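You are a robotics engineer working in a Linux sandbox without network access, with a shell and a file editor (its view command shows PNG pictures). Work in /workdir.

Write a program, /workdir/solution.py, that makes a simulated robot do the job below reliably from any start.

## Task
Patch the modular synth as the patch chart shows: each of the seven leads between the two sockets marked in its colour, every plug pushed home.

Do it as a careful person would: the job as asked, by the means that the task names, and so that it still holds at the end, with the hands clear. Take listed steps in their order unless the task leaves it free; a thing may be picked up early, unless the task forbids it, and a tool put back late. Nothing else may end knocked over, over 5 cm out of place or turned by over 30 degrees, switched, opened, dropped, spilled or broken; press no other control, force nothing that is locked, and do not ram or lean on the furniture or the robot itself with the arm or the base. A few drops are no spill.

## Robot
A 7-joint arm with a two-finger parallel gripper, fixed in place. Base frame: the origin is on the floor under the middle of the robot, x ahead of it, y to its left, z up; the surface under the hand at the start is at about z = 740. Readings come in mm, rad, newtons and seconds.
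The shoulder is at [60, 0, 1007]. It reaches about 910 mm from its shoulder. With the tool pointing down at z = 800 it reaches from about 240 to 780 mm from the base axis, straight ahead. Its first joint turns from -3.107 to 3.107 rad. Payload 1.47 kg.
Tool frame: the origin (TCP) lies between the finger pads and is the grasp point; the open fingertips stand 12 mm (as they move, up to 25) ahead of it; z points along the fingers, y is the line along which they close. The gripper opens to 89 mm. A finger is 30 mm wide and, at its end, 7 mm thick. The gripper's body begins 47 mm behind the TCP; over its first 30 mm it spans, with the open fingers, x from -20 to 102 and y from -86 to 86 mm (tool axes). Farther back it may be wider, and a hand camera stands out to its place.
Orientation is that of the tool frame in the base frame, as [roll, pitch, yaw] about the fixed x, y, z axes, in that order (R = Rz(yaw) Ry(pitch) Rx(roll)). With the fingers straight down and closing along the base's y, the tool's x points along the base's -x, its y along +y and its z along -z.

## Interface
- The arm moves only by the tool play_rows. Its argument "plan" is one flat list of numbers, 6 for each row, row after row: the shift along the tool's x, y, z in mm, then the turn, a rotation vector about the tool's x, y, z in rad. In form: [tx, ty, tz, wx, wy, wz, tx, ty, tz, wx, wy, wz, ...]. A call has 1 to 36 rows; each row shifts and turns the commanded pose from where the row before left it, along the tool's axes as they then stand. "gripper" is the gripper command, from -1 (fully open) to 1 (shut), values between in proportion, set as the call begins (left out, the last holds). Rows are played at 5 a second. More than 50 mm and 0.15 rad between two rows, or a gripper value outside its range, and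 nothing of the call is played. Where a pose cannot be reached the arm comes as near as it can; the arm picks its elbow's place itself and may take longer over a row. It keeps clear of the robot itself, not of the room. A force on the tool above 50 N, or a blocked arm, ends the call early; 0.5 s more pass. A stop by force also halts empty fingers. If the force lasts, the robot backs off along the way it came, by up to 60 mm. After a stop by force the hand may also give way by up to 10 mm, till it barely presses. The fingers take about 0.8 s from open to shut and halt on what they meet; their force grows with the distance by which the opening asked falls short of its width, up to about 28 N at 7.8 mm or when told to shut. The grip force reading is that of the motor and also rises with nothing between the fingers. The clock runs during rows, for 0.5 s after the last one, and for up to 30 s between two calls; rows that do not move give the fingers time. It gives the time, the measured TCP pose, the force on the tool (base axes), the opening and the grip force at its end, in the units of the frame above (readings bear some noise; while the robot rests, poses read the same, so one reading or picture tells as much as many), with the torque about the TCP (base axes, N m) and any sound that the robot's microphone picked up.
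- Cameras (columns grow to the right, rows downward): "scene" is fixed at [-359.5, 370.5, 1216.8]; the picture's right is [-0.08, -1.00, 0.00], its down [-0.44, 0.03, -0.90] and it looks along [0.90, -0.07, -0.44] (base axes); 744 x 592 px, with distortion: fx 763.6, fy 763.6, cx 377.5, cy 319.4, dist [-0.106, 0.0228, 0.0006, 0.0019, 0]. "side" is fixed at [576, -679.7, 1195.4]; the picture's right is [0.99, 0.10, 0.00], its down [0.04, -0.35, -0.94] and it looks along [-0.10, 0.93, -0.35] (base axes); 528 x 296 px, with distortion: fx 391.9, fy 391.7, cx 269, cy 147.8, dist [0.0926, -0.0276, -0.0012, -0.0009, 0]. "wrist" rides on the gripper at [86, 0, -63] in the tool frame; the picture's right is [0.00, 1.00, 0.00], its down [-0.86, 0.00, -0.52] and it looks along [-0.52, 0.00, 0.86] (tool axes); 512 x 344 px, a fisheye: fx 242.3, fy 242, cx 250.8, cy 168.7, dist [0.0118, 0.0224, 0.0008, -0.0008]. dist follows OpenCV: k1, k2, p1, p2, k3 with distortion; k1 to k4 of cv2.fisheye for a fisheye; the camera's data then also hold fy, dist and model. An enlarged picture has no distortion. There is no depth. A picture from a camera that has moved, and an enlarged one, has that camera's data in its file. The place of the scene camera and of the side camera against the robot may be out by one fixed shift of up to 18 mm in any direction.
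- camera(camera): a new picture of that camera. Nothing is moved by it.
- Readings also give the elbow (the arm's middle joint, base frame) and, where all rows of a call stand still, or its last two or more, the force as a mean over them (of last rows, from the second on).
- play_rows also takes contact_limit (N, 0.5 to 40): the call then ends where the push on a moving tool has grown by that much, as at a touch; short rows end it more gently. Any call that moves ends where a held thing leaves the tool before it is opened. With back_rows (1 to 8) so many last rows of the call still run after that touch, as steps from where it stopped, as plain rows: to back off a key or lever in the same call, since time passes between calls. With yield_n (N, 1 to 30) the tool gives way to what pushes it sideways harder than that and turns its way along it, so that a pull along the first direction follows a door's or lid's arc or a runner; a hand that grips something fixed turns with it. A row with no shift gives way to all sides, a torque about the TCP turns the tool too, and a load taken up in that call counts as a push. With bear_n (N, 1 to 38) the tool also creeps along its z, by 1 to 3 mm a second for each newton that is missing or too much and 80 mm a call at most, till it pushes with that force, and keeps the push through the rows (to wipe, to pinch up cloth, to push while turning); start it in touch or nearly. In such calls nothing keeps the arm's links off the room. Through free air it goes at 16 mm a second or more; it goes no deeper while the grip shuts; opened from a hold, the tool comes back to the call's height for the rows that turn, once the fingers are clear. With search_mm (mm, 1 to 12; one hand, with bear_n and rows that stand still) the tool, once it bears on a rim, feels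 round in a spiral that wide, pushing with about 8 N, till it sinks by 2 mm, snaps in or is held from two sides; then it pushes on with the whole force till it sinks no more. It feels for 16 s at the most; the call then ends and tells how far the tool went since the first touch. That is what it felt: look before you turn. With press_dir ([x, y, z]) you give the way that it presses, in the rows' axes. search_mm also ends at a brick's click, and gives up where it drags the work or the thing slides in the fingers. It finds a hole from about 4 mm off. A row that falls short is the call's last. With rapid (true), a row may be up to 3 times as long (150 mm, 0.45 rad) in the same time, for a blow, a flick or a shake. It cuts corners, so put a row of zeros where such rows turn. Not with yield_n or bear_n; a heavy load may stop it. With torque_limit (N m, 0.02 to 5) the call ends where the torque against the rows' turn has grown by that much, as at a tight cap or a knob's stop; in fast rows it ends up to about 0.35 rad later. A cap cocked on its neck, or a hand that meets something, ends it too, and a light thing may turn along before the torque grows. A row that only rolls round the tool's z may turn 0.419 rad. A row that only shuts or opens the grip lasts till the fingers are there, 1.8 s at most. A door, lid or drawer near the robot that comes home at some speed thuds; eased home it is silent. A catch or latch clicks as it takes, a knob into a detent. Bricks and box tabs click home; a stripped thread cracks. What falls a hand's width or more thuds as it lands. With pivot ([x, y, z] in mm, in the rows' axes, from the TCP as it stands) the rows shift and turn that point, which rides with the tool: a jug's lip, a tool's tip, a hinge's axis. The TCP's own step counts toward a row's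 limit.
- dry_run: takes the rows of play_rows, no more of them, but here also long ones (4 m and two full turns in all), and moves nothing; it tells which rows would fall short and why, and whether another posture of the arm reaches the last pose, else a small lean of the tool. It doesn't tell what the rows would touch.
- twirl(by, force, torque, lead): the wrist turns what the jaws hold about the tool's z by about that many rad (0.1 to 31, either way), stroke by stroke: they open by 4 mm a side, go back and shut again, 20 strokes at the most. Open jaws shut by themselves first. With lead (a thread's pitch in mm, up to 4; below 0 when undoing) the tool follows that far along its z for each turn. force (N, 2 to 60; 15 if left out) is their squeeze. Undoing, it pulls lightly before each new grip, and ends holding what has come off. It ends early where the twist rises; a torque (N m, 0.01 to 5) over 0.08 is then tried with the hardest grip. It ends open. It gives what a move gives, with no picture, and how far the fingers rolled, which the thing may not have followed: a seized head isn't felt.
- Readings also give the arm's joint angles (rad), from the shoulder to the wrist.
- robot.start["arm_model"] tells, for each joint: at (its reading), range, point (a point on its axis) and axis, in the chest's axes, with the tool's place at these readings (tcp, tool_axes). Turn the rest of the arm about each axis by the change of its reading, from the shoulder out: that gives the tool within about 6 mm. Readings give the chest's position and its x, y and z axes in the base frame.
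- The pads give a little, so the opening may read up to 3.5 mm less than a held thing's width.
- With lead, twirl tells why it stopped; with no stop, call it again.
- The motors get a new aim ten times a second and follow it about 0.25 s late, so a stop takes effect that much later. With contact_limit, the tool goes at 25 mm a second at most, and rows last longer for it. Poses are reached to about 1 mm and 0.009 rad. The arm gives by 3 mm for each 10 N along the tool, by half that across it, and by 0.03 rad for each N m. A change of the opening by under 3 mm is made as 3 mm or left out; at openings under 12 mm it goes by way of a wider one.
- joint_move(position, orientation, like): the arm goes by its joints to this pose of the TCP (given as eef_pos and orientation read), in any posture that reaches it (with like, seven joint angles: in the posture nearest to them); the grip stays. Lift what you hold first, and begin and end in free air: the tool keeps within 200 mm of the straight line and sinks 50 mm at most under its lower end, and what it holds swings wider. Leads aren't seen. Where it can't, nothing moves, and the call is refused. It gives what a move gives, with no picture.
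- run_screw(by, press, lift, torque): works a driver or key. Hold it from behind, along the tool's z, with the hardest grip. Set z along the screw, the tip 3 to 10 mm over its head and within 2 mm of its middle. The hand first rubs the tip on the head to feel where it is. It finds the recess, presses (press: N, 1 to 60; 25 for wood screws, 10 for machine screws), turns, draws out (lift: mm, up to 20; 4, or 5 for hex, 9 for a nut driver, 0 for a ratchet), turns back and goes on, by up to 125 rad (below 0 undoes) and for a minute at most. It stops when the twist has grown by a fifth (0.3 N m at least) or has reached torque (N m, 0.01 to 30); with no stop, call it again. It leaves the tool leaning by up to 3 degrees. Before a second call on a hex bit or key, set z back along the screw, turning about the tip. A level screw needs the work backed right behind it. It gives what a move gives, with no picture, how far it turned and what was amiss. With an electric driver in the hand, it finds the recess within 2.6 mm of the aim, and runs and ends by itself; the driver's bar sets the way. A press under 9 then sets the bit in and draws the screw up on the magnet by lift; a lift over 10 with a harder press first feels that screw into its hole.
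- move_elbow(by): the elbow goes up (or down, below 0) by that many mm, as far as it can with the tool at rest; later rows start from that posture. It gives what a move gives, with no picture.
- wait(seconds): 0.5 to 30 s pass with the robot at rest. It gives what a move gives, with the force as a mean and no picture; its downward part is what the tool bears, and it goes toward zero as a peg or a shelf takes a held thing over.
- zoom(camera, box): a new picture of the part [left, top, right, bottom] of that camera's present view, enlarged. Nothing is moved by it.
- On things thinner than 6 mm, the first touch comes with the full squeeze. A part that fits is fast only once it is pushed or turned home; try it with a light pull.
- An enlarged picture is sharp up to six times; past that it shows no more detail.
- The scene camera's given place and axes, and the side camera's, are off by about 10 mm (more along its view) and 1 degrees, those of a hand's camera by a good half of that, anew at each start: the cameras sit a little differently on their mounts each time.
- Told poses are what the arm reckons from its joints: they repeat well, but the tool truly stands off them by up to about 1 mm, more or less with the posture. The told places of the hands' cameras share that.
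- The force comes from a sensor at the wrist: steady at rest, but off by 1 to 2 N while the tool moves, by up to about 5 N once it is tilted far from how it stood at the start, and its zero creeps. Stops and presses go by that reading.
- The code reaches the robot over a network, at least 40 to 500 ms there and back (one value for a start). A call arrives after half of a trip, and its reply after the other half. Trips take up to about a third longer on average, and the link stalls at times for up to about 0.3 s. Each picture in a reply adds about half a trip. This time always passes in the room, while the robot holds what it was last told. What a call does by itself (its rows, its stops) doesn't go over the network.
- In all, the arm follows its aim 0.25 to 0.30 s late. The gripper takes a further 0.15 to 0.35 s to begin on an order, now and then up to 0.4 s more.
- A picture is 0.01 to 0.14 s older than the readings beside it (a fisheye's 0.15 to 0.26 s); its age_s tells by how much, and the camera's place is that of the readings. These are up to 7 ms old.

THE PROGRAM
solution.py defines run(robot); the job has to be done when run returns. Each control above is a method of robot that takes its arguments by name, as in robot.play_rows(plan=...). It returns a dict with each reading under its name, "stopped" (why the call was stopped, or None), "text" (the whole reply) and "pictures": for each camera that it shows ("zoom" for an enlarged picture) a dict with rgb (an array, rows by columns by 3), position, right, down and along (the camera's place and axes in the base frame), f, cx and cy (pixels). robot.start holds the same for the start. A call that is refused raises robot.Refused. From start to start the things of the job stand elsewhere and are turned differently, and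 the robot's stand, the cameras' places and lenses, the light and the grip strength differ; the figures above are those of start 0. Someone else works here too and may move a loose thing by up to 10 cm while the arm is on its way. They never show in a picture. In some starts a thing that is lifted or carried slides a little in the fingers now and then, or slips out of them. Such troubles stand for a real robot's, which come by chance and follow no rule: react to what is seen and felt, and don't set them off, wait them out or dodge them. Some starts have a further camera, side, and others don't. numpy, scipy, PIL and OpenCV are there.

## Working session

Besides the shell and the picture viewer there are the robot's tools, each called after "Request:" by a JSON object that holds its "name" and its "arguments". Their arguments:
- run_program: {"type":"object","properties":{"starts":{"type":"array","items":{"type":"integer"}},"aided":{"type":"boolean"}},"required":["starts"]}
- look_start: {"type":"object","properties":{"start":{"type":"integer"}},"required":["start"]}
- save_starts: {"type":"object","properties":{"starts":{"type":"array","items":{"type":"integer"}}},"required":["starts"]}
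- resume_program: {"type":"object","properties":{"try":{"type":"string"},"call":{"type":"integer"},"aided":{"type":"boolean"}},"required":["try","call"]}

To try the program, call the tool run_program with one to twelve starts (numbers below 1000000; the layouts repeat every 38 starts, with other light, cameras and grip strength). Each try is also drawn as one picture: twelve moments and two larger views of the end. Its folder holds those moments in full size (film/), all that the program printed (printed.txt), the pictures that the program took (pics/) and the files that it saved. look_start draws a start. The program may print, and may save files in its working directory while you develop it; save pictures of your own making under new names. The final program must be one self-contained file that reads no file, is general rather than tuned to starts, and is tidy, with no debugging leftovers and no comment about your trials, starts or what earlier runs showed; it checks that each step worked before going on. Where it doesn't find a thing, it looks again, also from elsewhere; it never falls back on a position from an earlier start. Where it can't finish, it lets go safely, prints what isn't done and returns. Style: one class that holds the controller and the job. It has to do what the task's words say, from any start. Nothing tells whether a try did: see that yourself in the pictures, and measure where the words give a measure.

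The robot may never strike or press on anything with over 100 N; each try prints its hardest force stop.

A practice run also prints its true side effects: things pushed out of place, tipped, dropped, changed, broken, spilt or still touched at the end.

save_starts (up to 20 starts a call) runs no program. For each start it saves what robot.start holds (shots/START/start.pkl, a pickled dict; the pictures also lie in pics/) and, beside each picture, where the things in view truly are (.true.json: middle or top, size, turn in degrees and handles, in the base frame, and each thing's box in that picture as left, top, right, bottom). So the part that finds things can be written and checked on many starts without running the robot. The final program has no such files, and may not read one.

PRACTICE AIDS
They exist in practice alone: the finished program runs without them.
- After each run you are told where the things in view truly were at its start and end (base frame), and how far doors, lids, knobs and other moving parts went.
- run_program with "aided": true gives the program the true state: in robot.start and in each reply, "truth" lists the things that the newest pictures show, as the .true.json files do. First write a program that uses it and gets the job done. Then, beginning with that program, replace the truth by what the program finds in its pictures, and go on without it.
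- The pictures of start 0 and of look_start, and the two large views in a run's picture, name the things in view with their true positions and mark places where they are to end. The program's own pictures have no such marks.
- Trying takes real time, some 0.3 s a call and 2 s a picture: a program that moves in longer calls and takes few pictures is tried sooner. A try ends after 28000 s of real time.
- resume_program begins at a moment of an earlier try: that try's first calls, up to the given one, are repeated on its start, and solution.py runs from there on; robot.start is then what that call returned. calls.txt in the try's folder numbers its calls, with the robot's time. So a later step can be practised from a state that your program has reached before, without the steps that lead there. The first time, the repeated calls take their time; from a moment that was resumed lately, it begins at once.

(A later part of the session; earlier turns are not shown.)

```bash
cd /workdir; cat src/00_head.py src/10_geom.py src/15_arm.py src/20_synth.py
```

```text
"""Patch a modular synth as its patch chart shows.

A lying plug is taken by a corner of the finger pads with the hand leaning back over its cord,
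so that it stands upright once the hand has swung a quarter turn.  It is set into its socket,
gripped anew and pushed until it snaps.  Lengths are in mm, angles in rad, forces in N.
"""
from contextlib import suppress
from dataclasses import dataclass, replace
from itertools import product

import cv2
import numpy as np
from scipy import ndimage, optimize
from scipy.spatial.transform import Rotation

UP = np.array([0.0, 0.0, 1.0])
TABLE = 740.0

# The synth, in its own frame: u along the rows, v toward the knobs, origin amid the sockets.
PANEL_HEIGHT = 53.0
PITCH = 35.0
ROW_V = (-19.5, 19.5)
LIGHT_COLUMNS = (0, 2, 3, 5, 6, 9)
PANEL_V = (-36.8, 91.7)
CASE_U, CASE_V = 188.0, (-43.0, 98.0)
KNOB_V = 72.5
SOCKETS = [(row, column) for row in range(2) for column in range(10)]

# The chart, in its own frame: amid the sockets of its drawing, x to the right, y up along it.
CHART_SCALE, CHART_HEIGHT, CHART_LEAN = 1.114, 152.5, np.radians(30)
CHART_BOX = ((-216, -178, -12), (216, 134, 3))

# Colours of the leads and of what lies behind them, as shares of the light modules' colour.
COLOURS = {"red": (0.9, 0.24, 0.22), "yellow": (1.1, 0.93, 0.22), "purple": (0.63, 0.35, 0.85),
           "blue": (0.25, 0.42, 0.88), "green": (0.27, 0.69, 0.36), "orange": (1.12, 0.6, 0.22),
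           "white": (1.15, 1.14, 1.12)}
WOOD, CHEEK, BLACK = (0.88, 0.72, 0.5), (0.5, 0.31, 0.19), (0.2, 0.2, 0.21)

# A plug, along its axis from the barrel's front shoulder.
PIN_LENGTH = 14.0
BARREL_LENGTH, BARREL_RADIUS, CHAMFER = 24.0, 5.5, 0.6
PLUG_BACK = 36.0
PROFILE = (BARREL_LENGTH, 26.0, PLUG_BACK), (BARREL_RADIUS, 4.05, 2.8)

# How far under the top of a socket's nut a pin's tip meets the panel, and the socket's spring.
RIM_DEPTH, DETENT = 1.8, 8.5

# A lead: how high it is held to hang free, and how far apart its plugs' backs may be once one is in.
HANGING, TETHER = 345.0, 215.0

# Where a lead's second plug is landed (from the first one's socket, and v), and how far the hand is turned toward it.
LANDING, ASKEW = (90.0, -190.0), 0.45
DESCENT = (0, HANGING, 2), (0, 318, 1), (0.35, 285, 0), (0.6, 215, 0)

# How far around a standing plug, and how high over the panel, its cord may loop.
LOOP_RADIUS, LOOP_HEIGHT = 85.0, 160.0

# The hand: the rear corner of the fingertips, and the point of their ends that pushes, in the tool frame.
CORNER, LEDGE = np.array([-15.0, 0.0, 25.5]), np.array([-15.0, 0.0, 19.0])
CAMERA, CAMERA_TILT, LINK_RADIUS = np.array([86.0, 0.0, -63.0]), -0.54, 52.0
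GAP, NARROW, GRIP_DEPTH = 22.0, 18.0, 4.7

# The mast on the robot's stand, from the shoulder; and how near to its axis the upper arm may come.
MAST, MAST_ROOM = np.array([-180.0, 150.0, 0.0]), 105.0

# Beyond this far to the synth's side, things up to this height may stand; behind it is the wall.
WORK_U, WORK_V, UNKNOWN_HEIGHT = 400.0, 330.0, 170.0


# ---------------------------------------------------------------- geometry

def unit(v):
    v = np.asarray(v, float)
    return v / np.maximum(np.linalg.norm(v, axis=-1, keepdims=True), 1e-12)


def turn(vector):
    """Rotation matrix of a rotation vector."""
    return cv2.Rodrigues(np.asarray(vector, float))[0]


def turn_between(a, b):
    """Rotation vector, in base axes, that takes orientation a to b."""
    return Rotation.from_matrix(b @ a.T).as_rotvec()


def axes(z, x):
    """Orientation with this z axis and its x axis nearest to x."""
    z = unit(z)
    x = unit(x - z * np.dot(x, z))
    return np.column_stack([x, np.cross(z, x), z])


def heading(angle):
    return np.array([np.cos(angle), np.sin(angle), 0.0])


def bearing_of(direction):
    return np.arctan2(direction[1], direction[0])


def wrapped(angle):
    return (angle + np.pi) % (2 * np.pi) - np.pi


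def softened(errors):
    """Errors, in spreads, with the large ones made to count less."""
    return errors / (1 + (errors / 2) ** 2) ** 0.35


def stance(R):
    """An orientation of the hand as its swing from pointing down (x, y) and its camera's heading."""
    side = np.cross(-UP, R[:, 2])
    swing = unit(side) * np.arctan2(np.linalg.norm(side), -R[2, 2])
    return np.array([swing[0], swing[1], bearing_of(turn(-swing) @ R[:, 0])])


def from_stance(values):
    return turn([values[0], values[1], 0.0]) @ axes(-UP, heading(values[2]))


def leaning(camera, lean):
    """Orientation with the camera at this heading and the fingers leaning that far toward it."""
    ahead = heading(camera)
    return axes(ahead * np.sin(lean) - UP * np.cos(lean), ahead)


@dataclass
class Frame:
    """A place and orientation in the base frame."""
    p: np.ndarray
    R: np.ndarray

    def out(self, local):
        return self.p + np.asarray(local, float) @ self.R.T

    def into(self, points):
        return (np.asarray(points, float) - self.p) @ self.R

    def shifted(self, by):
        return Frame(self.p + by, self.R)


def stacked(frames):
    return np.array([frame.p for frame in frames]), np.array([frame.R for frame in frames])


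def upright(x, y, z, yaw):
    return Frame(np.array([x, y, z], float), axes(UP, heading(yaw)))


def socket_place(socket):
    row, column = socket
    return np.array([(column - 4.5) * PITCH, ROW_V[row], 0.0])


@dataclass
class View:
    """A picture with its camera (axes: right, down, along) and its likeness to each lead's colour."""
    rgb: np.ndarray
    frame: Frame
    focal: np.ndarray
    centre: np.ndarray
    dist: np.ndarray = None
    fisheye: bool = False
    likes: dict = None

    @classmethod
    def of(cls, picture):
        R = axes(picture["along"], np.asarray(picture["right"], float))
        return cls(np.asarray(picture["rgb"]), Frame(np.array(picture["position"], float), R),
                   np.array([picture["f"], picture.get("fy", picture["f"])]),
                   np.array([picture["cx"], picture["cy"]]), picture.get("dist"),
                   picture.get("model") == "fisheye")

    def project(self, points):
        """Pixels of points; those behind the camera land far outside the picture."""
        q = self.frame.into(points)
        ahead = q[..., 2:] > 1.0
        xy = q[..., :2] / np.where(ahead, q[..., 2:], 1.0)
        if self.dist is not None:
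            k = self.dist
            r = np.maximum(np.linalg.norm(xy, axis=-1, keepdims=True), 1e-9)
            if self.fisheye:
                t = np.arctan(r)
                xy = xy * t * (1 + k[0] * t ** 2 + k[1] * t ** 4 + k[2] * t ** 6 + k[3] * t ** 8) / r
            else:
                xy = xy * (1 + k[0] * r ** 2 + k[1] * r ** 4)
                ahead = ahead & (r < 1.2)
        return np.where(ahead, xy * self.focal + self.centre, -1e4)

    def rays(self, pixels):
        """Directions of the pixels of an enlarged picture."""
        xy = (np.asarray(pixels, float) - self.centre) / self.focal
        return unit(np.concatenate([xy, np.ones_like(xy[..., :1])], -1)) @ self.frame.R.T

    def holds(self, pixels, margin=0):
        height, width = self.rgb.shape[:2]
        return ((pixels >= margin) & (pixels <= np.array([width, height]) - 1 - margin)).all(-1)

    def sample(self, points, image=None):
        """The picture's (or this image's) values at a 2-D array of points, and which are in view."""
        pixels = self.project(points).astype(np.float32)
        image = self.rgb.astype(np.float32) if image is None else image
        values = cv2.remap(image, pixels[..., 0], pixels[..., 1], cv2.INTER_LINEAR,
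                           borderMode=cv2.BORDER_REPLICATE)
        return values, self.holds(pixels)


def plane_grid(frame, us, vs):
    u, v = np.meshgrid(us, vs)
    return frame.out(np.stack([u, v, np.zeros_like(u)], -1))


# ---------------------------------------------------------------- the arm's kinematics

@dataclass
class Chain:
    """The joints of the arm; its methods take a stack of postures."""
    at: np.ndarray
    limits: np.ndarray
    points: np.ndarray
    spins: np.ndarray
    tool: Frame

    @classmethod
    def of(cls, start):
        model, chest = start["arm_model"], np.array(start["chest position"])
        x, _, z = np.array(model["tool_axes"])
        return cls(np.array(model["at"]), np.array(model["range"]), np.array(model["point"]) + chest,
                   unit(model["axis"]), Frame(np.array(model["tcp"]) + chest, axes(z, x)))

    def forward(self, q):
        """Place and orientation of the tool, and a point and the axis of each joint."""
        R, shift = np.tile(np.eye(3), (len(q), 1, 1)), np.zeros((len(q), 3))
        points, spins = [], []
        for point, spin, angle in zip(self.points, self.spins, (q - self.at).T):
            points.append(R @ point + shift)
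            spins.append(R @ spin)
            R = R @ Rotation.from_rotvec(angle[:, None] * spin).as_matrix()
            shift = points[-1] - R @ point
        return R @ self.tool.p + shift, R @ self.tool.R, np.stack(points, 1), np.stack(spins, 1)

    def poses(self, q):
        return [Frame(*pose) for pose in zip(*self.forward(q)[:2])] if len(q) else []

    def from_mast(self, points, spins):
        """The upper arm's room to spare from the mast, and its slope with the joints."""
        shoulder, arm = points[:, 1], (points[:, 2] + points[:, 3]) / 2 - points[:, 1]
        share = np.clip(arm @ MAST / (1 + (arm[:, :2] ** 2).sum(1)), 0, 1)[:, None]
        off = (share * arm - MAST) * [1, 1, 0]
        slope = np.cross(spins, (shoulder + share * arm)[:, None] - points) @ unit(off)[..., None]
        return np.linalg.norm(off, axis=1) - MAST_ROOM, slope[..., 0] * (np.arange(7) < 3)

    def strain(self, q, joints=None):
        """How awkward postures are, near a joint's end or the mast or with the elbow swung out; slope and bend of it."""
        margin = np.array([0.6, 0.4, 0.4, 0.4, 0.6, 0.4, 0.6])
        near = q - np.clip(q, self.limits[:, 0] + margin, self.limits[:, 1] - margin)
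        over = q - np.clip(q, self.limits[:, 0] + 0.12, self.limits[:, 1] - 0.12)
        weight = np.array([0, 0.1, 0.15, 0, 0.1, 0, 0])
        room, slope = self.from_mast(*(joints or self.forward(q)[2:]))
        close = np.minimum(room / 20 - 1.5, 0)[:, None]
        slope = slope / 20 * (close < 0)
        bend = 4 * (near != 0) + 200 * (over != 0) + weight
        return ((4 * near ** 2 + 200 * over ** 2 + weight * q ** 2).sum(1) + close[:, 0] ** 2,
                4 * near + 200 * over + weight * q + close * slope,
                bend[:, None] * np.eye(7) + slope[:, None] * slope[..., None])

    def solve(self, p, R, q, steps=40):
        """Easy postures near q that put the tool at these poses, and whether they do."""
        for step in range(steps + 1):
            at, facing, points, spins = self.forward(q)
            error = np.hstack([(p - at) / 300,
                               Rotation.from_matrix(R @ facing.transpose(0, 2, 1)).as_rotvec()])
            if step == steps:
                return q, np.linalg.norm(error, axis=1) < 0.004
            J = np.concatenate([np.cross(spins, at[:, None] - points) / 300, spins], 2)
            _, slope, bend = self.strain(q, (points, spins))
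            damping = bend + (0.6 if step < steps - 2 else 6.0) * np.eye(7)
            dq = np.linalg.solve(2e4 * J @ J.transpose(0, 2, 1) + damping,
                                 2e4 * J @ error[..., None] - slope[..., None])[..., 0]
            q = q + dq / np.maximum(1, np.abs(dq).max(1, keepdims=True) / 0.4)

    def postures(self, poses, like=None, pull=0.0):
        """The easiest posture for each pose, drawn toward a given one, and its cost (infinite if out of reach)."""
        p, R = stacked(poses)
        bearing = np.arctan2(p[:, 1], p[:, 0] - self.points[0, 0])
        roll = wrapped(bearing - np.array([stance(r)[2] for r in R]))
        seeds = [] if like is None else [np.tile(like, (len(p), 1))]
        for last in (roll, roll - 2 * np.pi * np.sign(roll)):
            seeds.append(np.tile([0.0, 0.3, 0.0, 2.0, 0.0, 1.0, 0.0], (len(p), 1)))
            seeds[-1][:, 0], seeds[-1][:, 6] = bearing, np.clip(last, -2.8, 2.8)
            level = R[:, 2, 0] > 0.85
            seeds[-1][level, 1:] = [0.9, 0.0, 2.3, 0.0, -1.2, 0.0]
        q, reached = self.solve(np.vstack([p] * len(seeds)), np.vstack([R] * len(seeds)), np.vstack(seeds))
        cost = self.strain(q)[0] + (0 if like is None else pull * np.linalg.norm(q - like, axis=1))
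        cost = np.where(reached, cost, np.inf).reshape(len(seeds), -1)
        return q.reshape(len(seeds), -1, 7)[cost.argmin(0), np.arange(len(p))], cost.min(0)

    def trace(self, q, paths):
        """Tracks of postures, beginning with q, that follow paths of as many poses each; and whether they do."""
        tracks, follows = [q], True
        for poses in zip(*paths):
            q, reached = self.solve(*stacked(poses), q, 8)
            follows = follows & reached & (np.abs(q - tracks[-1]).max(1) < 0.7)
            tracks.append(q)
        return np.stack(tracks, 1), follows

    def sweep(self, first, last, height, radius):
        """Postures from one to another, with the tool this high over its lower end.

        It goes straight, or, given a radius, round the base and at least so far from it.
        """
        ends = self.forward(np.array([first, last]))[0]
        radii = np.hypot(ends[:, 0], ends[:, 1])
        tops = np.column_stack([ends[:, :2] * np.maximum(1, radius / radii)[:, None],
                                np.maximum(ends[:, 2], ends[:, 2].min() + height)])
        corners = np.vstack([ends[0], tops, ends[1]])
        lengths = np.linalg.norm(np.diff(corners, axis=0), axis=1) + [1, 1 + 150 * np.abs(last - first).max(), 1]

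        def between(*values):
            return np.interp(np.linspace(0, lengths.sum(), 49), np.r_[0, np.cumsum(lengths)], values)

        p = np.column_stack([between(*values) for values in corners.T])
        if radius:
            p[:, :2] = unit(p[:, :2]) * between(*np.hypot(corners[:, 0], corners[:, 1]))[:, None]
        q = first + np.outer(between(0, 0, 1, 1), last - first)
        for _ in range(10):
            at, _, points, spins = self.forward(q)
            J = np.cross(spins, at[:, None] - points)
            dq = (J @ np.linalg.solve(J.transpose(0, 2, 1) @ J + 3000 * np.eye(3), (p - at)[..., None]))[..., 0]
            q = np.clip(q + dq / np.maximum(1, np.abs(dq).max(1, keepdims=True) / 0.3), *(self.limits + [0.08, -0.08]).T)
        return np.vstack([first, q[1:-1], last])


# ---------------------------------------------------------------- finding the synth

def shade(view):
    """+1 where the picture is light grey, -1 where it is black, 0 where it is coloured."""
    rgb = cv2.GaussianBlur(view.rgb.astype(np.float32), (0, 0), 0.8) + 4
    light = rgb.mean(-1)
    level = np.percentile(light, 90)
    pale = np.clip((rgb.min(-1) / rgb.max(-1) - 0.5) / 0.2, 0, 1)
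    return (np.clip((light / level - 0.45) / 0.3, 0, 1) * pale
            - np.clip((0.5 - light / level) / 0.2, 0, 1)).astype(np.float32)


def stripes(u, v, v_range):
    """The modules' pattern of light (+1) and black (-1), 0 off the panel."""
    column = np.floor(u / PITCH + 5)
    inside = (column >= 0) & (column < 10) & (v > v_range[0]) & (v < v_range[1])
    return np.where(np.isin(column, LIGHT_COLUMNS), 0.8, -1.2) * inside


def stripe_scores(view, cell, xs, ys, yaws):
    """How well the panel's stripes fit the view, by yaw and place in the plane of the panel."""
    values, valid = view.sample(plane_grid(upright(0, 0, TABLE + PANEL_HEIGHT, 0), xs, ys), shade(view))
    seen = values * valid
    seen -= cv2.GaussianBlur(seen, (0, 0), 50 / cell)
    dx, dy = np.meshgrid(*[np.arange(-int(205 / cell), int(205 / cell) + 1) * cell] * 2)
    scores = []
    for c, s in zip(np.cos(yaws), np.sin(yaws)):
        pattern = stripes(c * dx + s * dy, c * dy - s * dx, PANEL_V).astype(np.float32)
        scores.append(cv2.filter2D(seen, -1, pattern / np.abs(pattern).sum(), borderType=cv2.BORDER_CONSTANT))
    return np.array(scores)


def synth_candidates(views, count=3):
    """Likely frames of the synth within reach and facing the robot, best first."""
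    cell, yaws = 5.0, np.radians(np.arange(-180, 180, 3))
    xs, ys = np.arange(-300, 1000, cell), np.arange(-1000, 1000, cell)
    total = 0
    for view in views:
        scores = stripe_scores(view, cell, xs, ys, yaws)
        total = total + 0.3 * scores + ndimage.maximum_filter(scores, (3, 7, 7))
    x, y = np.meshgrid(xs, ys)
    facing = np.cos(yaws)[:, None, None] * y - np.sin(yaws)[:, None, None] * x
    total[(facing < 200) | (np.hypot(x, y) > 820)] = -9
    found = []
    for _ in range(count):
        k, row, column = np.unravel_index(total.argmax(), total.shape)
        found.append(upright(xs[column], ys[row], TABLE + PANEL_HEIGHT, yaws[k]))
        total[:, np.hypot(x - xs[column], y - ys[row]) < 80] = -9
    return found


def synth_near(view, guess, reach):
    """The frame within reach of a guess at which the stripes fit this view best, and the fit."""
    cell = 2.0
    yaws = np.arctan2(guess.R[1, 0], guess.R[0, 0]) + np.radians(np.arange(-6, 6.1, 0.75)) * reach / 30
    span = np.arange(-210 - reach, 211 + reach, cell)
    scores = stripe_scores(view, cell, guess.p[0] + span, guess.p[1] + span, yaws)
    scores[:, np.hypot(*np.meshgrid(span, span)) > reach] = -9
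    k, row, column = np.unravel_index(scores.argmax(), scores.shape)
    return upright(guess.p[0] + span[column], guess.p[1] + span[row], guess.p[2], yaws[k]), scores.max()


def socket_middle(view, grey, place, radius):
    """The middle of the bare socket near a place, about which it looks the same after half a turn."""
    cell = 0.25
    span = np.arange(-21, 22) * cell
    window = np.hypot(*np.meshgrid(span, span)) < radius
    for _ in range(6):
        patch, valid = view.sample(plane_grid(place, span, span), grey)
        patch = cv2.GaussianBlur(patch, (0, 0), 1.2)
        dv, du = np.gradient(patch + patch[::-1, ::-1], cell)
        odd = (patch - patch[::-1, ::-1])[window]
        step = np.linalg.lstsq(np.column_stack([du[window], dv[window]]), -odd, rcond=None)[0]
        place = Frame(place.out(np.r_[np.clip(step, -0.4, 0.4), 0]), place.R)
    if valid.all() and odd.std() < 0.45 * patch[window].std() and np.abs(step).max() < 0.05:
        return place.p
    return None


def find_sockets(view, synth, reach, sockets=SOCKETS, radius=5.2):
    """Pixels of the bare sockets that are seen, all shifted alike by up to reach from where expected."""
    cell, slack = 0.5, 1.0 + 0.12 * reach
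    span = np.arange(-reach - 6, reach + 6.01, cell)
    r = np.hypot(*np.meshgrid(*[np.arange(-8, 9) * cell] * 2))
    hole, nut = r < 1.6, (r > 2.4) & (r < 3.6)
    kernel = (nut / nut.sum() - hole / hole.sum()).astype(np.float32)
    grey = np.sqrt(view.rgb.astype(np.float32).mean(-1))
    responses = {}
    for socket in sockets:
        patch, valid = view.sample(plane_grid(Frame(synth.out(socket_place(socket)), synth.R), span, span), grey)
        responses[socket] = np.clip(cv2.filter2D(patch, -1, kernel), 0, None) * valid
    u, v = np.meshgrid(span, span)
    votes = sum(cv2.GaussianBlur(np.minimum(response, 2), (0, 0), 0.6 * slack / cell)
                for response in responses.values())
    best = (votes * (np.hypot(u, v) <= reach)).argmax()
    nearby = np.hypot(u - u.flat[best], v - v.flat[best]) <= slack
    found = {}
    for socket, response in responses.items():
        k = (response * nearby).argmax()
        if response.flat[k] * nearby.flat[k] > 0.7:
            guess = Frame(synth.out(socket_place(socket) + [u.flat[k], v.flat[k], 0]), synth.R)
            middle = socket_middle(view, grey, guess, radius)
            if middle is not None:
                found[socket] = view.project(middle)
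    return found


def find_edge(view, synth):
    """A frame on the table's front edge, with its y axis pointing inward."""
    rgb = view.rgb.astype(np.float32)
    warmth, vs = np.clip(rgb[..., 0] - rgb[..., 2], 0, None), np.arange(-400, -129, 3.0)
    step = np.repeat([-1.0, 1.0], 10)
    found = []
    for yaw in bearing_of(synth.R[:, 0]) + np.radians(np.arange(-16, 16.1, 1)):
        frame = upright(*synth.p[:2], TABLE, yaw)
        values, valid = view.sample(plane_grid(frame, np.arange(-220, 221, 10.0), vs), warmth)
        rise = ndimage.correlate1d(values, step, axis=0) * ndimage.minimum_filter1d(valid, len(step), axis=0)
        found.append((rise.mean(1).max(), frame.shifted(frame.R[:, 1] * vs[rise.mean(1).argmax()])))
    return max(found, key=lambda pair: pair[0])[1]


def mounted(view, mount):
    """The view with its camera's told place corrected by the error of its mount."""
    told = view.frame
    return replace(view, frame=Frame(told.out(mount[:3]), told.R @ turn(mount[3:])))


def unmounted(view, mount):
    R = view.frame.R @ turn(-mount[3:])
    return replace(view, frame=Frame(view.frame.p - R @ mount[:3], R))


def fit_synth(sightings, synth):
    """Synth frame, error of the camera's mount and misfit (mm) from (view, socket pixels) pairs."""
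    start = np.r_[synth.p[:2], TABLE + PANEL_HEIGHT, bearing_of(synth.R[:, 0])]
    synth_spread = np.array([30, 30, 1.0, 0.1])
    mount_spread = np.array([5, 5, 5, 0.008, 0.008, 0.008])
    posture_spread = np.array([0.4, 0.4, 0.4, 0.001, 0.001, 0.001])
    data = [(view, np.array([socket_place(s) for s in found]), np.array(list(found.values())))
            for view, found in sightings]

    def misfits(x):
        frame = upright(*(start + x[:4] * synth_spread))
        parts = []
        for k, (view, places, pixels) in enumerate(data):
            seen = mounted(view, x[4:10] * mount_spread + x[10 + 6 * k:16 + 6 * k] * posture_spread)
            points = frame.out(places)
            scale = seen.frame.into(points)[:, 2:] / seen.focal
            parts.append(((seen.project(points) - pixels) * scale).ravel())
        return np.concatenate(parts)

    x = optimize.least_squares(lambda x: np.r_[softened(misfits(x) / 0.08), x],
                               np.zeros(10 + 6 * len(data)), max_nfev=60).x
    return upright(*(start + x[:4] * synth_spread)), x[4:10] * mount_spread, np.median(np.abs(misfits(x)))
```

```bash
cd /workdir; cat src/25_chart.py src/30_plugs.py src/40_room.py
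```

```text
# ---------------------------------------------------------------- reading the chart

def chart_frame(synth, u, v, yaw, height=CHART_HEIGHT, lean=CHART_LEAN):
    right = turn(UP * yaw) @ synth.R[:, 0]
    return Frame(synth.out([u, v, height - PANEL_HEIGHT]),
                 axes(np.cross(right, UP) * np.cos(lean) + UP * np.sin(lean), right))


def find_chart(view, synth):
    """The frame of the chart behind the synth, and how well its drawing fits (up to 1)."""
    grey = cv2.GaussianBlur(np.log(view.rgb.astype(np.float32).mean(-1) + 20), (0, 0), 1.2)
    cell = 4.0
    us, vs, wide = np.arange(-184, 185, cell), np.arange(-48, 97, cell), np.arange(-520, 521, cell)
    drawing = np.minimum(stripes(*np.meshgrid(us, vs), PANEL_V), 0).astype(np.float32)
    best = -1, None
    for yaw in np.radians(np.arange(-36, 37, 4)):
        for v in np.arange(150, 360, 12):
            frame = chart_frame(synth, 0, v, yaw)
            strip = view.sample(plane_grid(frame, wide * CHART_SCALE, vs * CHART_SCALE), grey)[0]
            fits = cv2.matchTemplate(strip, drawing, cv2.TM_CCOEFF_NORMED)[0]
            along = (wide[fits.argmax()] - us[0]) * CHART_SCALE
            if fits.max() > best[0]:
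                best = fits.max(), (along * np.cos(yaw), v + along * np.sin(yaw), yaw, CHART_HEIGHT, CHART_LEAN)

    def misfit(x):
        frame = chart_frame(synth, *(best[1] + x * [8, 8, 0.04, 5, 0.03]))
        seen = view.sample(plane_grid(frame, us * CHART_SCALE, vs * CHART_SCALE), grey)[0]
        return 0.002 * (x[3:] ** 2).sum() - np.corrcoef(seen.ravel(), drawing.ravel())[0, 1]

    fit = optimize.minimize(misfit, np.zeros(5), method="Nelder-Mead",
                            options={"initial_simplex": np.vstack([np.zeros(5), np.eye(5)]), "xatol": 0.03})
    return chart_frame(synth, *(best[1] + fit.x * [8, 8, 0.04, 5, 0.03])), -fit.fun


def patch_colour(view, frame, place, half):
    span = np.linspace(-half, half, 7)
    values, valid = view.sample(plane_grid(Frame(frame.out(place), frame.R), span, span))
    return np.median(values.reshape(-1, 3), 0) if valid.all() else np.full(3, np.nan)


def light_grey(view, frame, scale=1.0):
    """The colour of the light modules, on the synth or on its drawing."""
    places = [socket_place((0, column)) + [side, 0, 0] for column in LIGHT_COLUMNS for side in (-12, 12)]
    return np.nanmedian([patch_colour(view, frame, place * scale, 2) for place in places], 0)


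def read_chart(view, chart):
    """The sockets marked in each colour."""
    grey = light_grey(view, chart, CHART_SCALE)
    marked = {}
    for socket in SOCKETS:
        colour = patch_colour(view, chart, socket_place(socket) * CHART_SCALE, 2) / grey
        if colour.max() > 0.5:
            name = max(COLOURS, key=lambda name: unit(COLOURS[name]) @ unit(colour))
            marked.setdefault(name, []).append(socket)
    return marked


# ---------------------------------------------------------------- seeing plugs

@dataclass
class Plug:
    """The middle of a barrel's front shoulder, and the way its pin points."""
    p: np.ndarray
    a: np.ndarray

    def behind(self, length):
        return self.p - np.multiply.outer(length, self.a)

    @property
    def middle(self):
        return self.behind(BARREL_LENGTH / 2)

    @property
    def tip(self):
        return self.behind(-PIN_LENGTH)

    @property
    def back(self):
        return self.behind(PLUG_BACK)

    @property
    def bottom(self):
        """The height of the barrel's lowest point."""
        return self.behind([CHAMFER, BARREL_LENGTH])[:, 2].min() - BARREL_RADIUS * np.hypot(*self.a[:2])

    @property
    def on_table(self):
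        """Whether it rests on the table, level or tipped a little by its cord."""
        return bool(abs(self.bottom - TABLE) < 3 and abs(self.a[2]) < 0.36)

    def out_of(self, frame):
        return Plug(frame.out(self.p), frame.R @ self.a)

    def into(self, frame):
        return Plug(frame.into(self.p), self.a @ frame.R)


def tint(rgb):
    """Shares of red and blue in a colour, and, counting less, its brightness."""
    rgb = np.asarray(rgb, np.float32)
    total = rgb.sum(-1)
    return np.stack([rgb[..., 0] / total, rgb[..., 2] / total, 0.09 * np.log(total)], -1)


def likenesses(view, grey):
    """For each lead and pixel, 1 if it has the lead's colour, and 0 if another explains it better."""
    seen = tint((cv2.GaussianBlur(view.rgb.astype(np.float32), (0, 0), 0.7) + 2) / grey) - tint(WOOD)
    square = np.einsum("ijk,ijk->ij", seen, seen)
    shares, distances = [], []
    for way in tint([*COLOURS.values(), CHEEK, BLACK]) - tint(WOOD):
        shares.append(seen @ way / (way @ way))
        nearest = np.clip(shares[-1], 0.55, 1.25)
        distances.append(np.sqrt(np.abs(square + (way @ way) * nearest * (nearest - 2 * shares[-1]))))
    likes = {}
    for k, colour in enumerate(COLOURS):
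        margin = np.min(distances[:k] + distances[k + 1:], 0) - distances[k]
        likes[colour] = np.clip(2.5 * shares[k] - 0.7, 0, 1) * np.clip(0.6 + margin / 0.03, 0, 1)
    return likes


def plug_scores(view, colour, places, ways):
    """How much the view looks like a plug (up to 1) with its shoulder at each place."""
    side = unit(np.cross(ways, places - view.frame.p))
    score = 1.0
    for coloured, weight, along, across in (
            (True, 0.7, (2, 7, 12, 17, 22), (-3.5,)), (True, 0.7, (2, 7, 12, 17, 22), (3.5,)),
            (True, 0.6, (27, 31, 35, 40), (0,)), (False, 0.8, (2, 9, 16, 23), (-8, 8)),
            (False, 0.6, (33, 40), (-5, 5)), (False, 0.8, (-3.5, -8), (-3.2, 3.2))):
        s, w = (ticks.reshape(-1, 1) for ticks in np.meshgrid(along, across))
        values, valid = view.sample(places[:, None] - s * ways[:, None] + w * side[:, None], view.likes[colour])
        score = score * (1 - weight * np.where(valid, 1 - values if coloured else values, 0.5).mean(1))
    return score


def thick_spots(view, colour, count):
    """Pixels at which the colour lies as thick as on a barrel."""
    like = view.likes[colour]
    middle = view.rays(np.array(like.shape[::-1]) / 2)
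    scale = view.focal[0] * max(-middle[2], 0.3) / (view.frame.p[2] - TABLE)
    spots = cv2.GaussianBlur(like, (0, 0), 3.5 * scale) - 0.8 * cv2.GaussianBlur(like, (0, 0), 10 * scale)
    rows, columns = np.nonzero((spots == ndimage.maximum_filter(spots, int(14 * scale) | 1)) & (spots > 0.22))
    return np.column_stack([columns, rows])[np.argsort(-spots[rows, columns])[:count]]


def way_of(bearing, pitch):
    return np.stack([np.cos(bearing) * np.cos(pitch), np.sin(bearing) * np.cos(pitch), np.sin(pitch)], -1)


def guess_plugs(views, colour, heights, pitches, count=10):
    """Plugs seen in the first view, as (score in all views, plug), best first.

    Their barrels' middles are sought at these heights, and their pins at these pitches.
    """
    grid = np.stack(np.meshgrid(heights, np.radians(np.arange(0, 360, 15)), pitches, [-5, 0, 5], [0]), -1)
    spread = np.array([3.0 * (len(heights) > 1), 0.12, 0.15 * (len(pitches) > 1), 2.5, 1.5])
    random, eye, found = np.random.default_rng(0), views[0].frame.p, []
    for ray in views[0].rays(thick_spots(views[0], colour, count)):
        trials = grid.reshape(-1, 5)
        for shrink in (1, 0.7, 0.4, 0.25, 0):
            height, bearing, pitch, ahead, aside = trials.T
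            ways = way_of(bearing, pitch)
            places = (eye + np.outer((height - eye[2]) / min(ray[2], -0.1), ray)
                      + (BARREL_LENGTH / 2 + ahead[:, None]) * ways
                      + aside[:, None] * way_of(bearing + np.pi / 2, 0 * pitch))
            scores = np.prod([plug_scores(view, colour, places, ways) for view in views], 0)
            best = np.argsort(-scores)[:5]
            trials = np.repeat(trials[best], 60, 0) + random.normal(size=(300, 5)) * spread * shrink
        found.append((scores[best[0]] ** (1 / len(views)), Plug(places[best[0]], ways[best[0]])))
    kept = []
    for score, plug in sorted(found, key=lambda pair: -pair[0]):
        if all(np.linalg.norm(plug.middle - other.middle) > 9 for _, other in kept):
            kept.append((score, plug))
    return kept


def outline(plug, eye, whole=True):
    """Points on a plug's outline as seen from the eye, or only on its front; and points 1 mm outside."""
    sight = unit(plug.p - eye)
    side = unit(np.cross(plug.a, sight))
    facing, beyond = plug.a @ sight, np.cross(side, plug.a)
    along = np.r_[np.linspace(2, 22, 9), 24.5, 25.0, 29, 32, 34.5] if whole else np.linspace(1.5, 4.5, 3)
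    radii, further = (np.interp(s, *PROFILE)[:, None] for s in (along, along + 0.1))
    taper = (further - radii) / 0.1
    rolled = np.clip(-taper * facing / np.sqrt(1.001 - facing ** 2), -0.8, 0.8)
    points, normals = [], []
    for sign in (1, -1):
        spokes = rolled * beyond + sign * np.sqrt(1 - rolled ** 2) * side
        points.append(plug.behind(along) + radii * spokes)
        normals.append(unit(spokes + taper * plug.a))
    angles = np.radians(np.outer([1, -1], np.linspace(6 if facing > 0 else 30, 60, 5))).reshape(-1, 1)
    spokes = -np.sign(facing) * np.cos(angles) * beyond + np.sin(angles) * side
    normals.append(unit(np.cos(angles) * np.cross(sight, side) + np.sin(angles) * side * abs(facing)))
    wide = (normals[-1] * (spokes - plug.a)).sum(1, keepdims=True) > 0
    points.append(plug.p + (BARREL_RADIUS - CHAMFER) * spokes + wide * CHAMFER * (spokes - plug.a))
    points = np.vstack(points)
    return points, points + np.vstack(normals)


def edge_offsets(view, colour, plug, reach, whole):
    """How far outside its outline's points a plug's edge is seen (mm), and where one is seen."""
    points, outside = outline(plug, view.frame.p, whole)
    pixel = np.linalg.norm(plug.p - view.frame.p) / view.focal[0]
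    step = pixel / 2
    gap = int(max(5, 0.5 / step))
    offsets = np.arange(-int(reach / step) - gap, int(reach / step) + gap + 1) * step
    lines = points[:, None] + offsets[:, None] * (outside - points)[:, None]
    rgb, valid = view.sample(lines, cv2.GaussianBlur(view.rgb.astype(np.float32), (0, 0), 1.0))
    own = view.sample(lines, view.likes[colour])[0]
    slope = np.linalg.norm(np.gradient(rgb, axis=1), axis=-1)[:, gap:-gap]
    strength = slope * own[:, :-2 * gap] * (1 - 0.7 * own[:, 2 * gap:])
    offsets = offsets[gap:-gap]
    peak = offsets[(strength / (1 + (offsets / reach) ** 2)).argmax(1)]
    weights = slope ** 3 * (np.abs(offsets - peak[:, None]) < 2.2 * pixel) + 1e-9
    return weights @ offsets / weights.sum(1), valid.all(1) & (strength.max(1) > 0.4)


def fit_plug(views, colour, plug, prior=None, reaches=(3.0, 1.5, 0.9), whole=True):
    """The plug whose outline fits the views, and the share of its outline that is seen to fit.

    `prior` gives further errors of a plug, in spreads, from what else is known of it.
    """
    guess = plug
    tilt = axes(plug.a, np.cross(plug.a, views[0].frame.p - plug.p))

    def plug_of(x):
        a = unit(tilt @ [0.1 * x[3], 0.1 * x[4], 1.0])
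        return Plug(guess.middle + 3 * x[:3] + a * BARREL_LENGTH / 2, a)

    def in_views(x):
        plug = plug_of(x)
        shifts = np.vstack([np.zeros(3), 0.7 * x[5:].reshape(-1, 3)])
        return [Plug(plug.p + shift, plug.a) for shift in shifts]

    def misfits(x, edges):
        parts = []
        for view, plug, (pixels, normals, seen) in zip(views, in_views(x), edges):
            at = view.project(outline(plug, view.frame.p, whole)[0])
            parts.append((((at - pixels) * normals).sum(1))[seen])
        return np.concatenate(parts)

    x = np.zeros(2 + 3 * len(views))
    for reach in reaches:
        edges = []
        for view, plug in zip(views, in_views(x)):
            offsets, seen = edge_offsets(view, colour, plug, reach, whole)
            at, outside = (view.project(points) for points in outline(plug, view.frame.p, whole))
            scale = np.linalg.norm(outside - at, axis=1, keepdims=True) + 1e-9
            spread = np.hypot(0.35, scale * 0.06 * reach)
            edges.append((at + offsets[:, None] * (outside - at), (outside - at) / scale / spread, seen))
        x = optimize.least_squares(
            lambda x: np.r_[softened(misfits(x, edges)), x * np.where(np.arange(len(x)) < 5, 0.4, 1.0),
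                            prior(plug_of(x)) if prior else []], x, max_nfev=12).x
    return plug_of(x), (np.abs(misfits(x, edges)) < 2.5).sum() / sum(len(edge[2]) for edge in edges)


def fit_rims(view, plug, spreads):
    """A held plug, seen from behind, by its three rims; and how plainly these show (from about 0.5 on, well).

    `spreads` tell how well its place along its axis, its place across it and its pitch were known.
    """
    side = unit(np.cross(plug.a, view.frame.p - plug.p))
    near = np.cross(side, plug.a)
    shifts, asides = np.arange(-8, 8.01, 0.08), np.arange(-1.5, 1.51, 0.15)
    image = cv2.GaussianBlur(np.sqrt(view.rgb.astype(np.float32) + 4), (0, 0), 1.3)
    stations, profiles, places = np.array([CHAMFER, BARREL_LENGTH, PLUG_BACK]), [], []
    for along, radius, arc in zip(stations, np.interp(stations, *PROFILE), (0.9, 0.9, 1.5)):
        angles = np.linspace(-arc, arc, 17)[:, None]
        spokes = np.cos(angles) * near + np.sin(angles) * side
        middles = plug.behind(along) + shifts[:, None, None] * near + asides[:, None] * side
        inner, outer = (view.sample(middles.reshape(-1, 1, 3) + (radius + step) * spokes, image)[0]
                        for step in (-0.15, 0.15))
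        contrast = np.linalg.norm(outer - inner, axis=-1).reshape(len(shifts), len(asides), -1)
        strength = np.log1p(contrast / 0.2).mean(-1)
        profiles.append(strength.max(1) - np.median(strength))
        places.append(middles[np.arange(len(shifts)), strength.argmax(1)])
    front, back = np.indices((len(shifts),) * 2)
    rear = np.round(front + (back - front) * (stations[1] - stations[0]) / (stations[2] - stations[0])).astype(int)
    pitch = (shifts[back] - shifts[front]) / PLUG_BACK
    rear_profile = ndimage.maximum_filter1d(profiles[1], 3)
    plain = np.cbrt(np.maximum(0.03, [profiles[0][front], rear_profile[rear], profiles[2][back]]).prod(0))
    best = (plain / (1 + (pitch / 0.3) ** 2 + (shifts[rear] / 7) ** 2)).argmax()
    picks = front.flat[best], rear.flat[best], back.flat[best]
    seen = [view.project(places[k][pick - 1 + profiles[k][max(pick - 1, 0):pick + 2].argmax()])
            for k, pick in enumerate(picks)]
    scale = np.linalg.norm(plug.p - view.frame.p) / view.focal[0]

    def plug_of(x):
        a = unit(plug.a + x[2] * spreads[2] * near + x[4] * 0.02 * side)
        return Plug(plug.behind(17) + x[0] * spreads[0] * plug.a + x[1] * spreads[1] * near + x[3] * 0.3 * side + 17 * a, a)

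    x = optimize.least_squares(lambda x: np.r_[
        ((view.project(plug_of(x).behind(stations)) - seen) * scale / [0.3, 0.08]).ravel(), x], np.zeros(5)).x
    return plug_of(x), plain.flat[best]


def resting_on(level, spread, known, angle_spread):
    """The prior of a plug that rests on a level surface, pitched about as known."""
    return lambda plug: [(plug.bottom - level) / spread, (plug.a[2] - known.a[2]) / angle_spread]


def near_to(known, eye, depth_spread, angle_spread):
    """The prior of a plug whose distance from the eye and whose direction are about known."""
    return lambda plug: np.r_[(plug.behind(20) - known.behind(20)) @ unit(known.p - eye) / depth_spread,
                              (plug.a - known.a) / angle_spread]


def cord_points(views, colour):
    """Points of a lead's cord on which three views agree, and the way that it runs at each."""
    thin = [cv2.morphologyEx(view.likes[colour], cv2.MORPH_TOPHAT, np.ones((25, 25))) for view in views]
    pixels = np.argwhere(cv2.erode(thin[0], np.ones((3, 3))) > 0.5)[:, ::-1]
    if len(pixels) < 20:
        return np.zeros((0, 3)), np.zeros((0, 3))
    rays, eye = views[0].rays(pixels[::len(pixels) // 700 + 1]), views[0].frame.p
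    heights = TABLE + np.arange(2, 190, 1.5)
    lines = eye + rays[:, None] * ((heights - eye[2]) / np.minimum(rays[:, 2:], -0.1))[..., None]
    agreement = np.prod([np.multiply(*view.sample(lines, cv2.GaussianBlur(image, (0, 0), 1.5)))
                         for view, image in zip(views[1:], thin[1:])], 0)
    points = lines[np.arange(len(lines)), agreement.argmax(1)][agreement.max(1) > 0.35]
    middles, ways = [], []
    for point in points[::3]:
        near = points[np.linalg.norm(points - point, axis=1) < 12]
        if len(near) >= 8:
            _, spreads, directions = np.linalg.svd(near - near.mean(0))
            if spreads[0] > 2.5 * spreads[1]:
                middles.append(near.mean(0))
                ways.append(directions[0])
    return np.reshape(middles, (-1, 3)), np.reshape(ways, (-1, 3))


# ---------------------------------------------------------------- keeping clear of the room

def box_points(low, high, step):
    """Points all over the faces of a box."""
    ticks = [np.linspace(a, b, int(np.ceil((b - a) / step)) + 1) for a, b in zip(low, high)]
    points = np.stack(np.meshgrid(*ticks), -1).reshape(-1, 3)
    return points[((points == low) | (points == high)).any(1)]


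def box_distance(points, low, high):
    out = np.maximum(np.subtract(low, points), np.subtract(points, high))
    return np.linalg.norm(np.maximum(out, 0), axis=-1) + np.minimum(out.max(-1), 0)


def hand_outline(opening):
    """Points on the hand, in the tool frame, and the room that each should have."""
    half = opening / 2
    fingers = np.vstack([box_points((-15, half, -10), (15, half + 8, CORNER[2]), 10),
                         box_points((-11, half, -25), (11, half + 16, 12), 16)])
    body = np.vstack([box_points(low, high, 22) for low, high in (
        ((-14, -max(54, half + 42), -75), (14, max(54, half + 42), -30)),
        ((-22, -53, -70), (22, 53, -42)), ((-32, -53, -110), (32, 53, -70)),
        ((-39, -50, -180), (39, 50, -110)), ((-58, -22, -122), (-30, 22, -72)),
        ((40, -8, -122), (72, 8, -90)))])
    camera = CAMERA + box_points((-14, -14, -27), (14, 14, 0), 14) @ turn([0, CAMERA_TILT, 0]).T
    points = np.vstack([fingers, fingers * [1, -1, 1], body, camera])
    return points, np.where(np.arange(len(points)) < 2 * len(fingers), 0.0, 3.0)


def link_spheres(joint_points, tool_places):
    """Centres of spheres of LINK_RADIUS that cover forearm and wrist."""
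    elbow, wrist, flange = joint_points[:, 3], joint_points[:, 5], joint_points[:, 6]
    back = unit(flange - tool_places)
    return np.stack([elbow + (wrist - elbow) * share for share in (0.3, 0.55, 0.8, 1.0)]
                    + [flange + back * 50, flange + back * 95], 1)


@dataclass
class Room:
    """What stands in the way: table, synth, chart, standing plugs and the unknown to the sides."""
    synth: Frame
    chart: Frame
    column: np.ndarray
    plugs: tuple = ()
    edge: Frame = None

    def distance(self, points, near=None):
        """How far points are from all but the table; around `near` nothing unknown stands."""
        local = self.synth.into(points)
        gap = np.minimum(box_distance(local, (-CASE_U, CASE_V[0], -99), (CASE_U, CASE_V[1], 0)),
                         box_distance(local, (-170, KNOB_V - 12, 0), (170, KNOB_V + 12, 20)))
        gap = np.minimum(gap, box_distance(self.chart.into(points), *CHART_BOX) - 6)
        gap = np.minimum(gap, np.maximum(np.linalg.norm(points[..., :2] - self.column[:2], axis=-1) - 55,
                                         points[..., 2] - self.column[2] - 55))
        for socket in self.plugs:
            off = local - socket_place(socket)
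            radial = np.linalg.norm(off[..., :2], axis=-1) - BARREL_RADIUS
            gap = np.minimum(gap, np.maximum(radial, off[..., 2] - PLUG_BACK - 4))
        aside = np.maximum(WORK_U - np.abs(local[..., 0]), points[..., 2] - TABLE - UNKNOWN_HEIGHT)
        if near is not None:
            aside = np.maximum(aside, 115 - np.linalg.norm((points - near)[..., :2], axis=-1))
        return np.minimum(np.minimum(gap, aside), WORK_V - local[..., 1])

    def clearance(self, poses, opening, spheres=None, near=None):
        """The room to spare at each pose, for the hand and, if given, for the links' spheres."""
        outline, room = hand_outline(opening)
        points = np.array([pose.out(outline) for pose in poses])
        gap = (np.minimum(self.distance(points, near), points[..., 2] - TABLE + 4) - room).min(1)
        if spheres is not None:
            links = np.minimum(self.distance(spheres, near), spheres[..., 2] - TABLE)
            gap = np.minimum(gap, links.min(1) - LINK_RADIUS)
        return gap

    def from_loops(self, poses):
        """How far the hand is, at each pose, from where the cords of the standing plugs may loop."""
        outline = hand_outline(GAP)[0][::3]
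        local = self.synth.into([pose.out(outline) for pose in poses])
        gap = np.full(len(poses), 200.0)
        for socket in self.plugs:
            radial = np.linalg.norm((local - socket_place(socket))[..., :2], axis=-1)
            gap = np.minimum(gap, np.maximum(radial - LOOP_RADIUS, local[..., 2] - LOOP_HEIGHT).min(1))
        return gap

    def on_table(self, points):
        """How far places are within the free part of the table."""
        level = points * [1, 1, 0] + UP * (TABLE + 45)
        return np.minimum(self.distance(level), self.edge.into(level)[..., 1])

    def hides(self, eye, point):
        line = point + np.linspace(0.06, 1, 40)[:, None] * (eye - point)
        return self.distance(line, point).min() < 0


def glide(start, goal, count=None):
    """Poses straight from start to goal, so many or a row apart."""
    twist = turn_between(start.R, goal.R)
    count = count or int(max(np.linalg.norm(goal.p - start.p) / 45, np.linalg.norm(twist) / 0.135)) + 1
    return [Frame(start.p + (goal.p - start.p) * share, turn(twist * share) @ start.R)
            for share in np.arange(1, count + 1) / count]


def rows_along(start, poses):
    rows = []
    for pose in poses:
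        rows.append(np.r_[start.into(pose.p), turn_between(start.R, pose.R) @ start.R])
        start = pose
    return rows


class Litter:
    """A map of where each lead was last seen to lie on the table."""
    CELL, LOW, HIGH = 4.0, np.array([-200.0, -800.0]), np.array([900.0, 800.0])

    def __init__(self):
        columns, rows = ((self.HIGH - self.LOW) / self.CELL).astype(int)
        self.maps = {colour: np.zeros((rows, columns), bool) for colour in COLOURS}

    def note(self, view, grey):
        grid = plane_grid(upright(0, 0, TABLE + 3, 0), *(np.arange(low, high, self.CELL)
                                                         for low, high in zip(self.LOW, self.HIGH)))
        rgb, valid = view.sample(grid)
        valid &= rgb.sum(-1) > 0.33 * grey.sum()
        for colour, like in view.likes.items():
            self.maps[colour][valid] = view.sample(grid, cv2.dilate(like, np.ones((3, 3))))[0][valid] > 0.6

    def bends_left(self, colour, plug):
        """Whether, looking the way its pin points, more of a plug's lead lies to its left than to its right."""
        offsets = self.LOW + self.CELL * np.argwhere(self.maps[colour])[:, ::-1] - plug.middle[:2]
        near = offsets[np.linalg.norm(offsets, axis=1) < 180]
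        return (near @ np.cross(UP, plug.a)[:2]).sum() > 0

    def at(self, points, but):
        """Whether any lead but one lies at these points."""
        others = np.any([seen for colour, seen in self.maps.items() if colour != but], 0)
        cells = np.round((points[..., :2] - self.LOW) / self.CELL).astype(int)
        return others[np.clip(cells[..., 1], 0, len(others) - 1), np.clip(cells[..., 0], 0, others.shape[1] - 1)]
```

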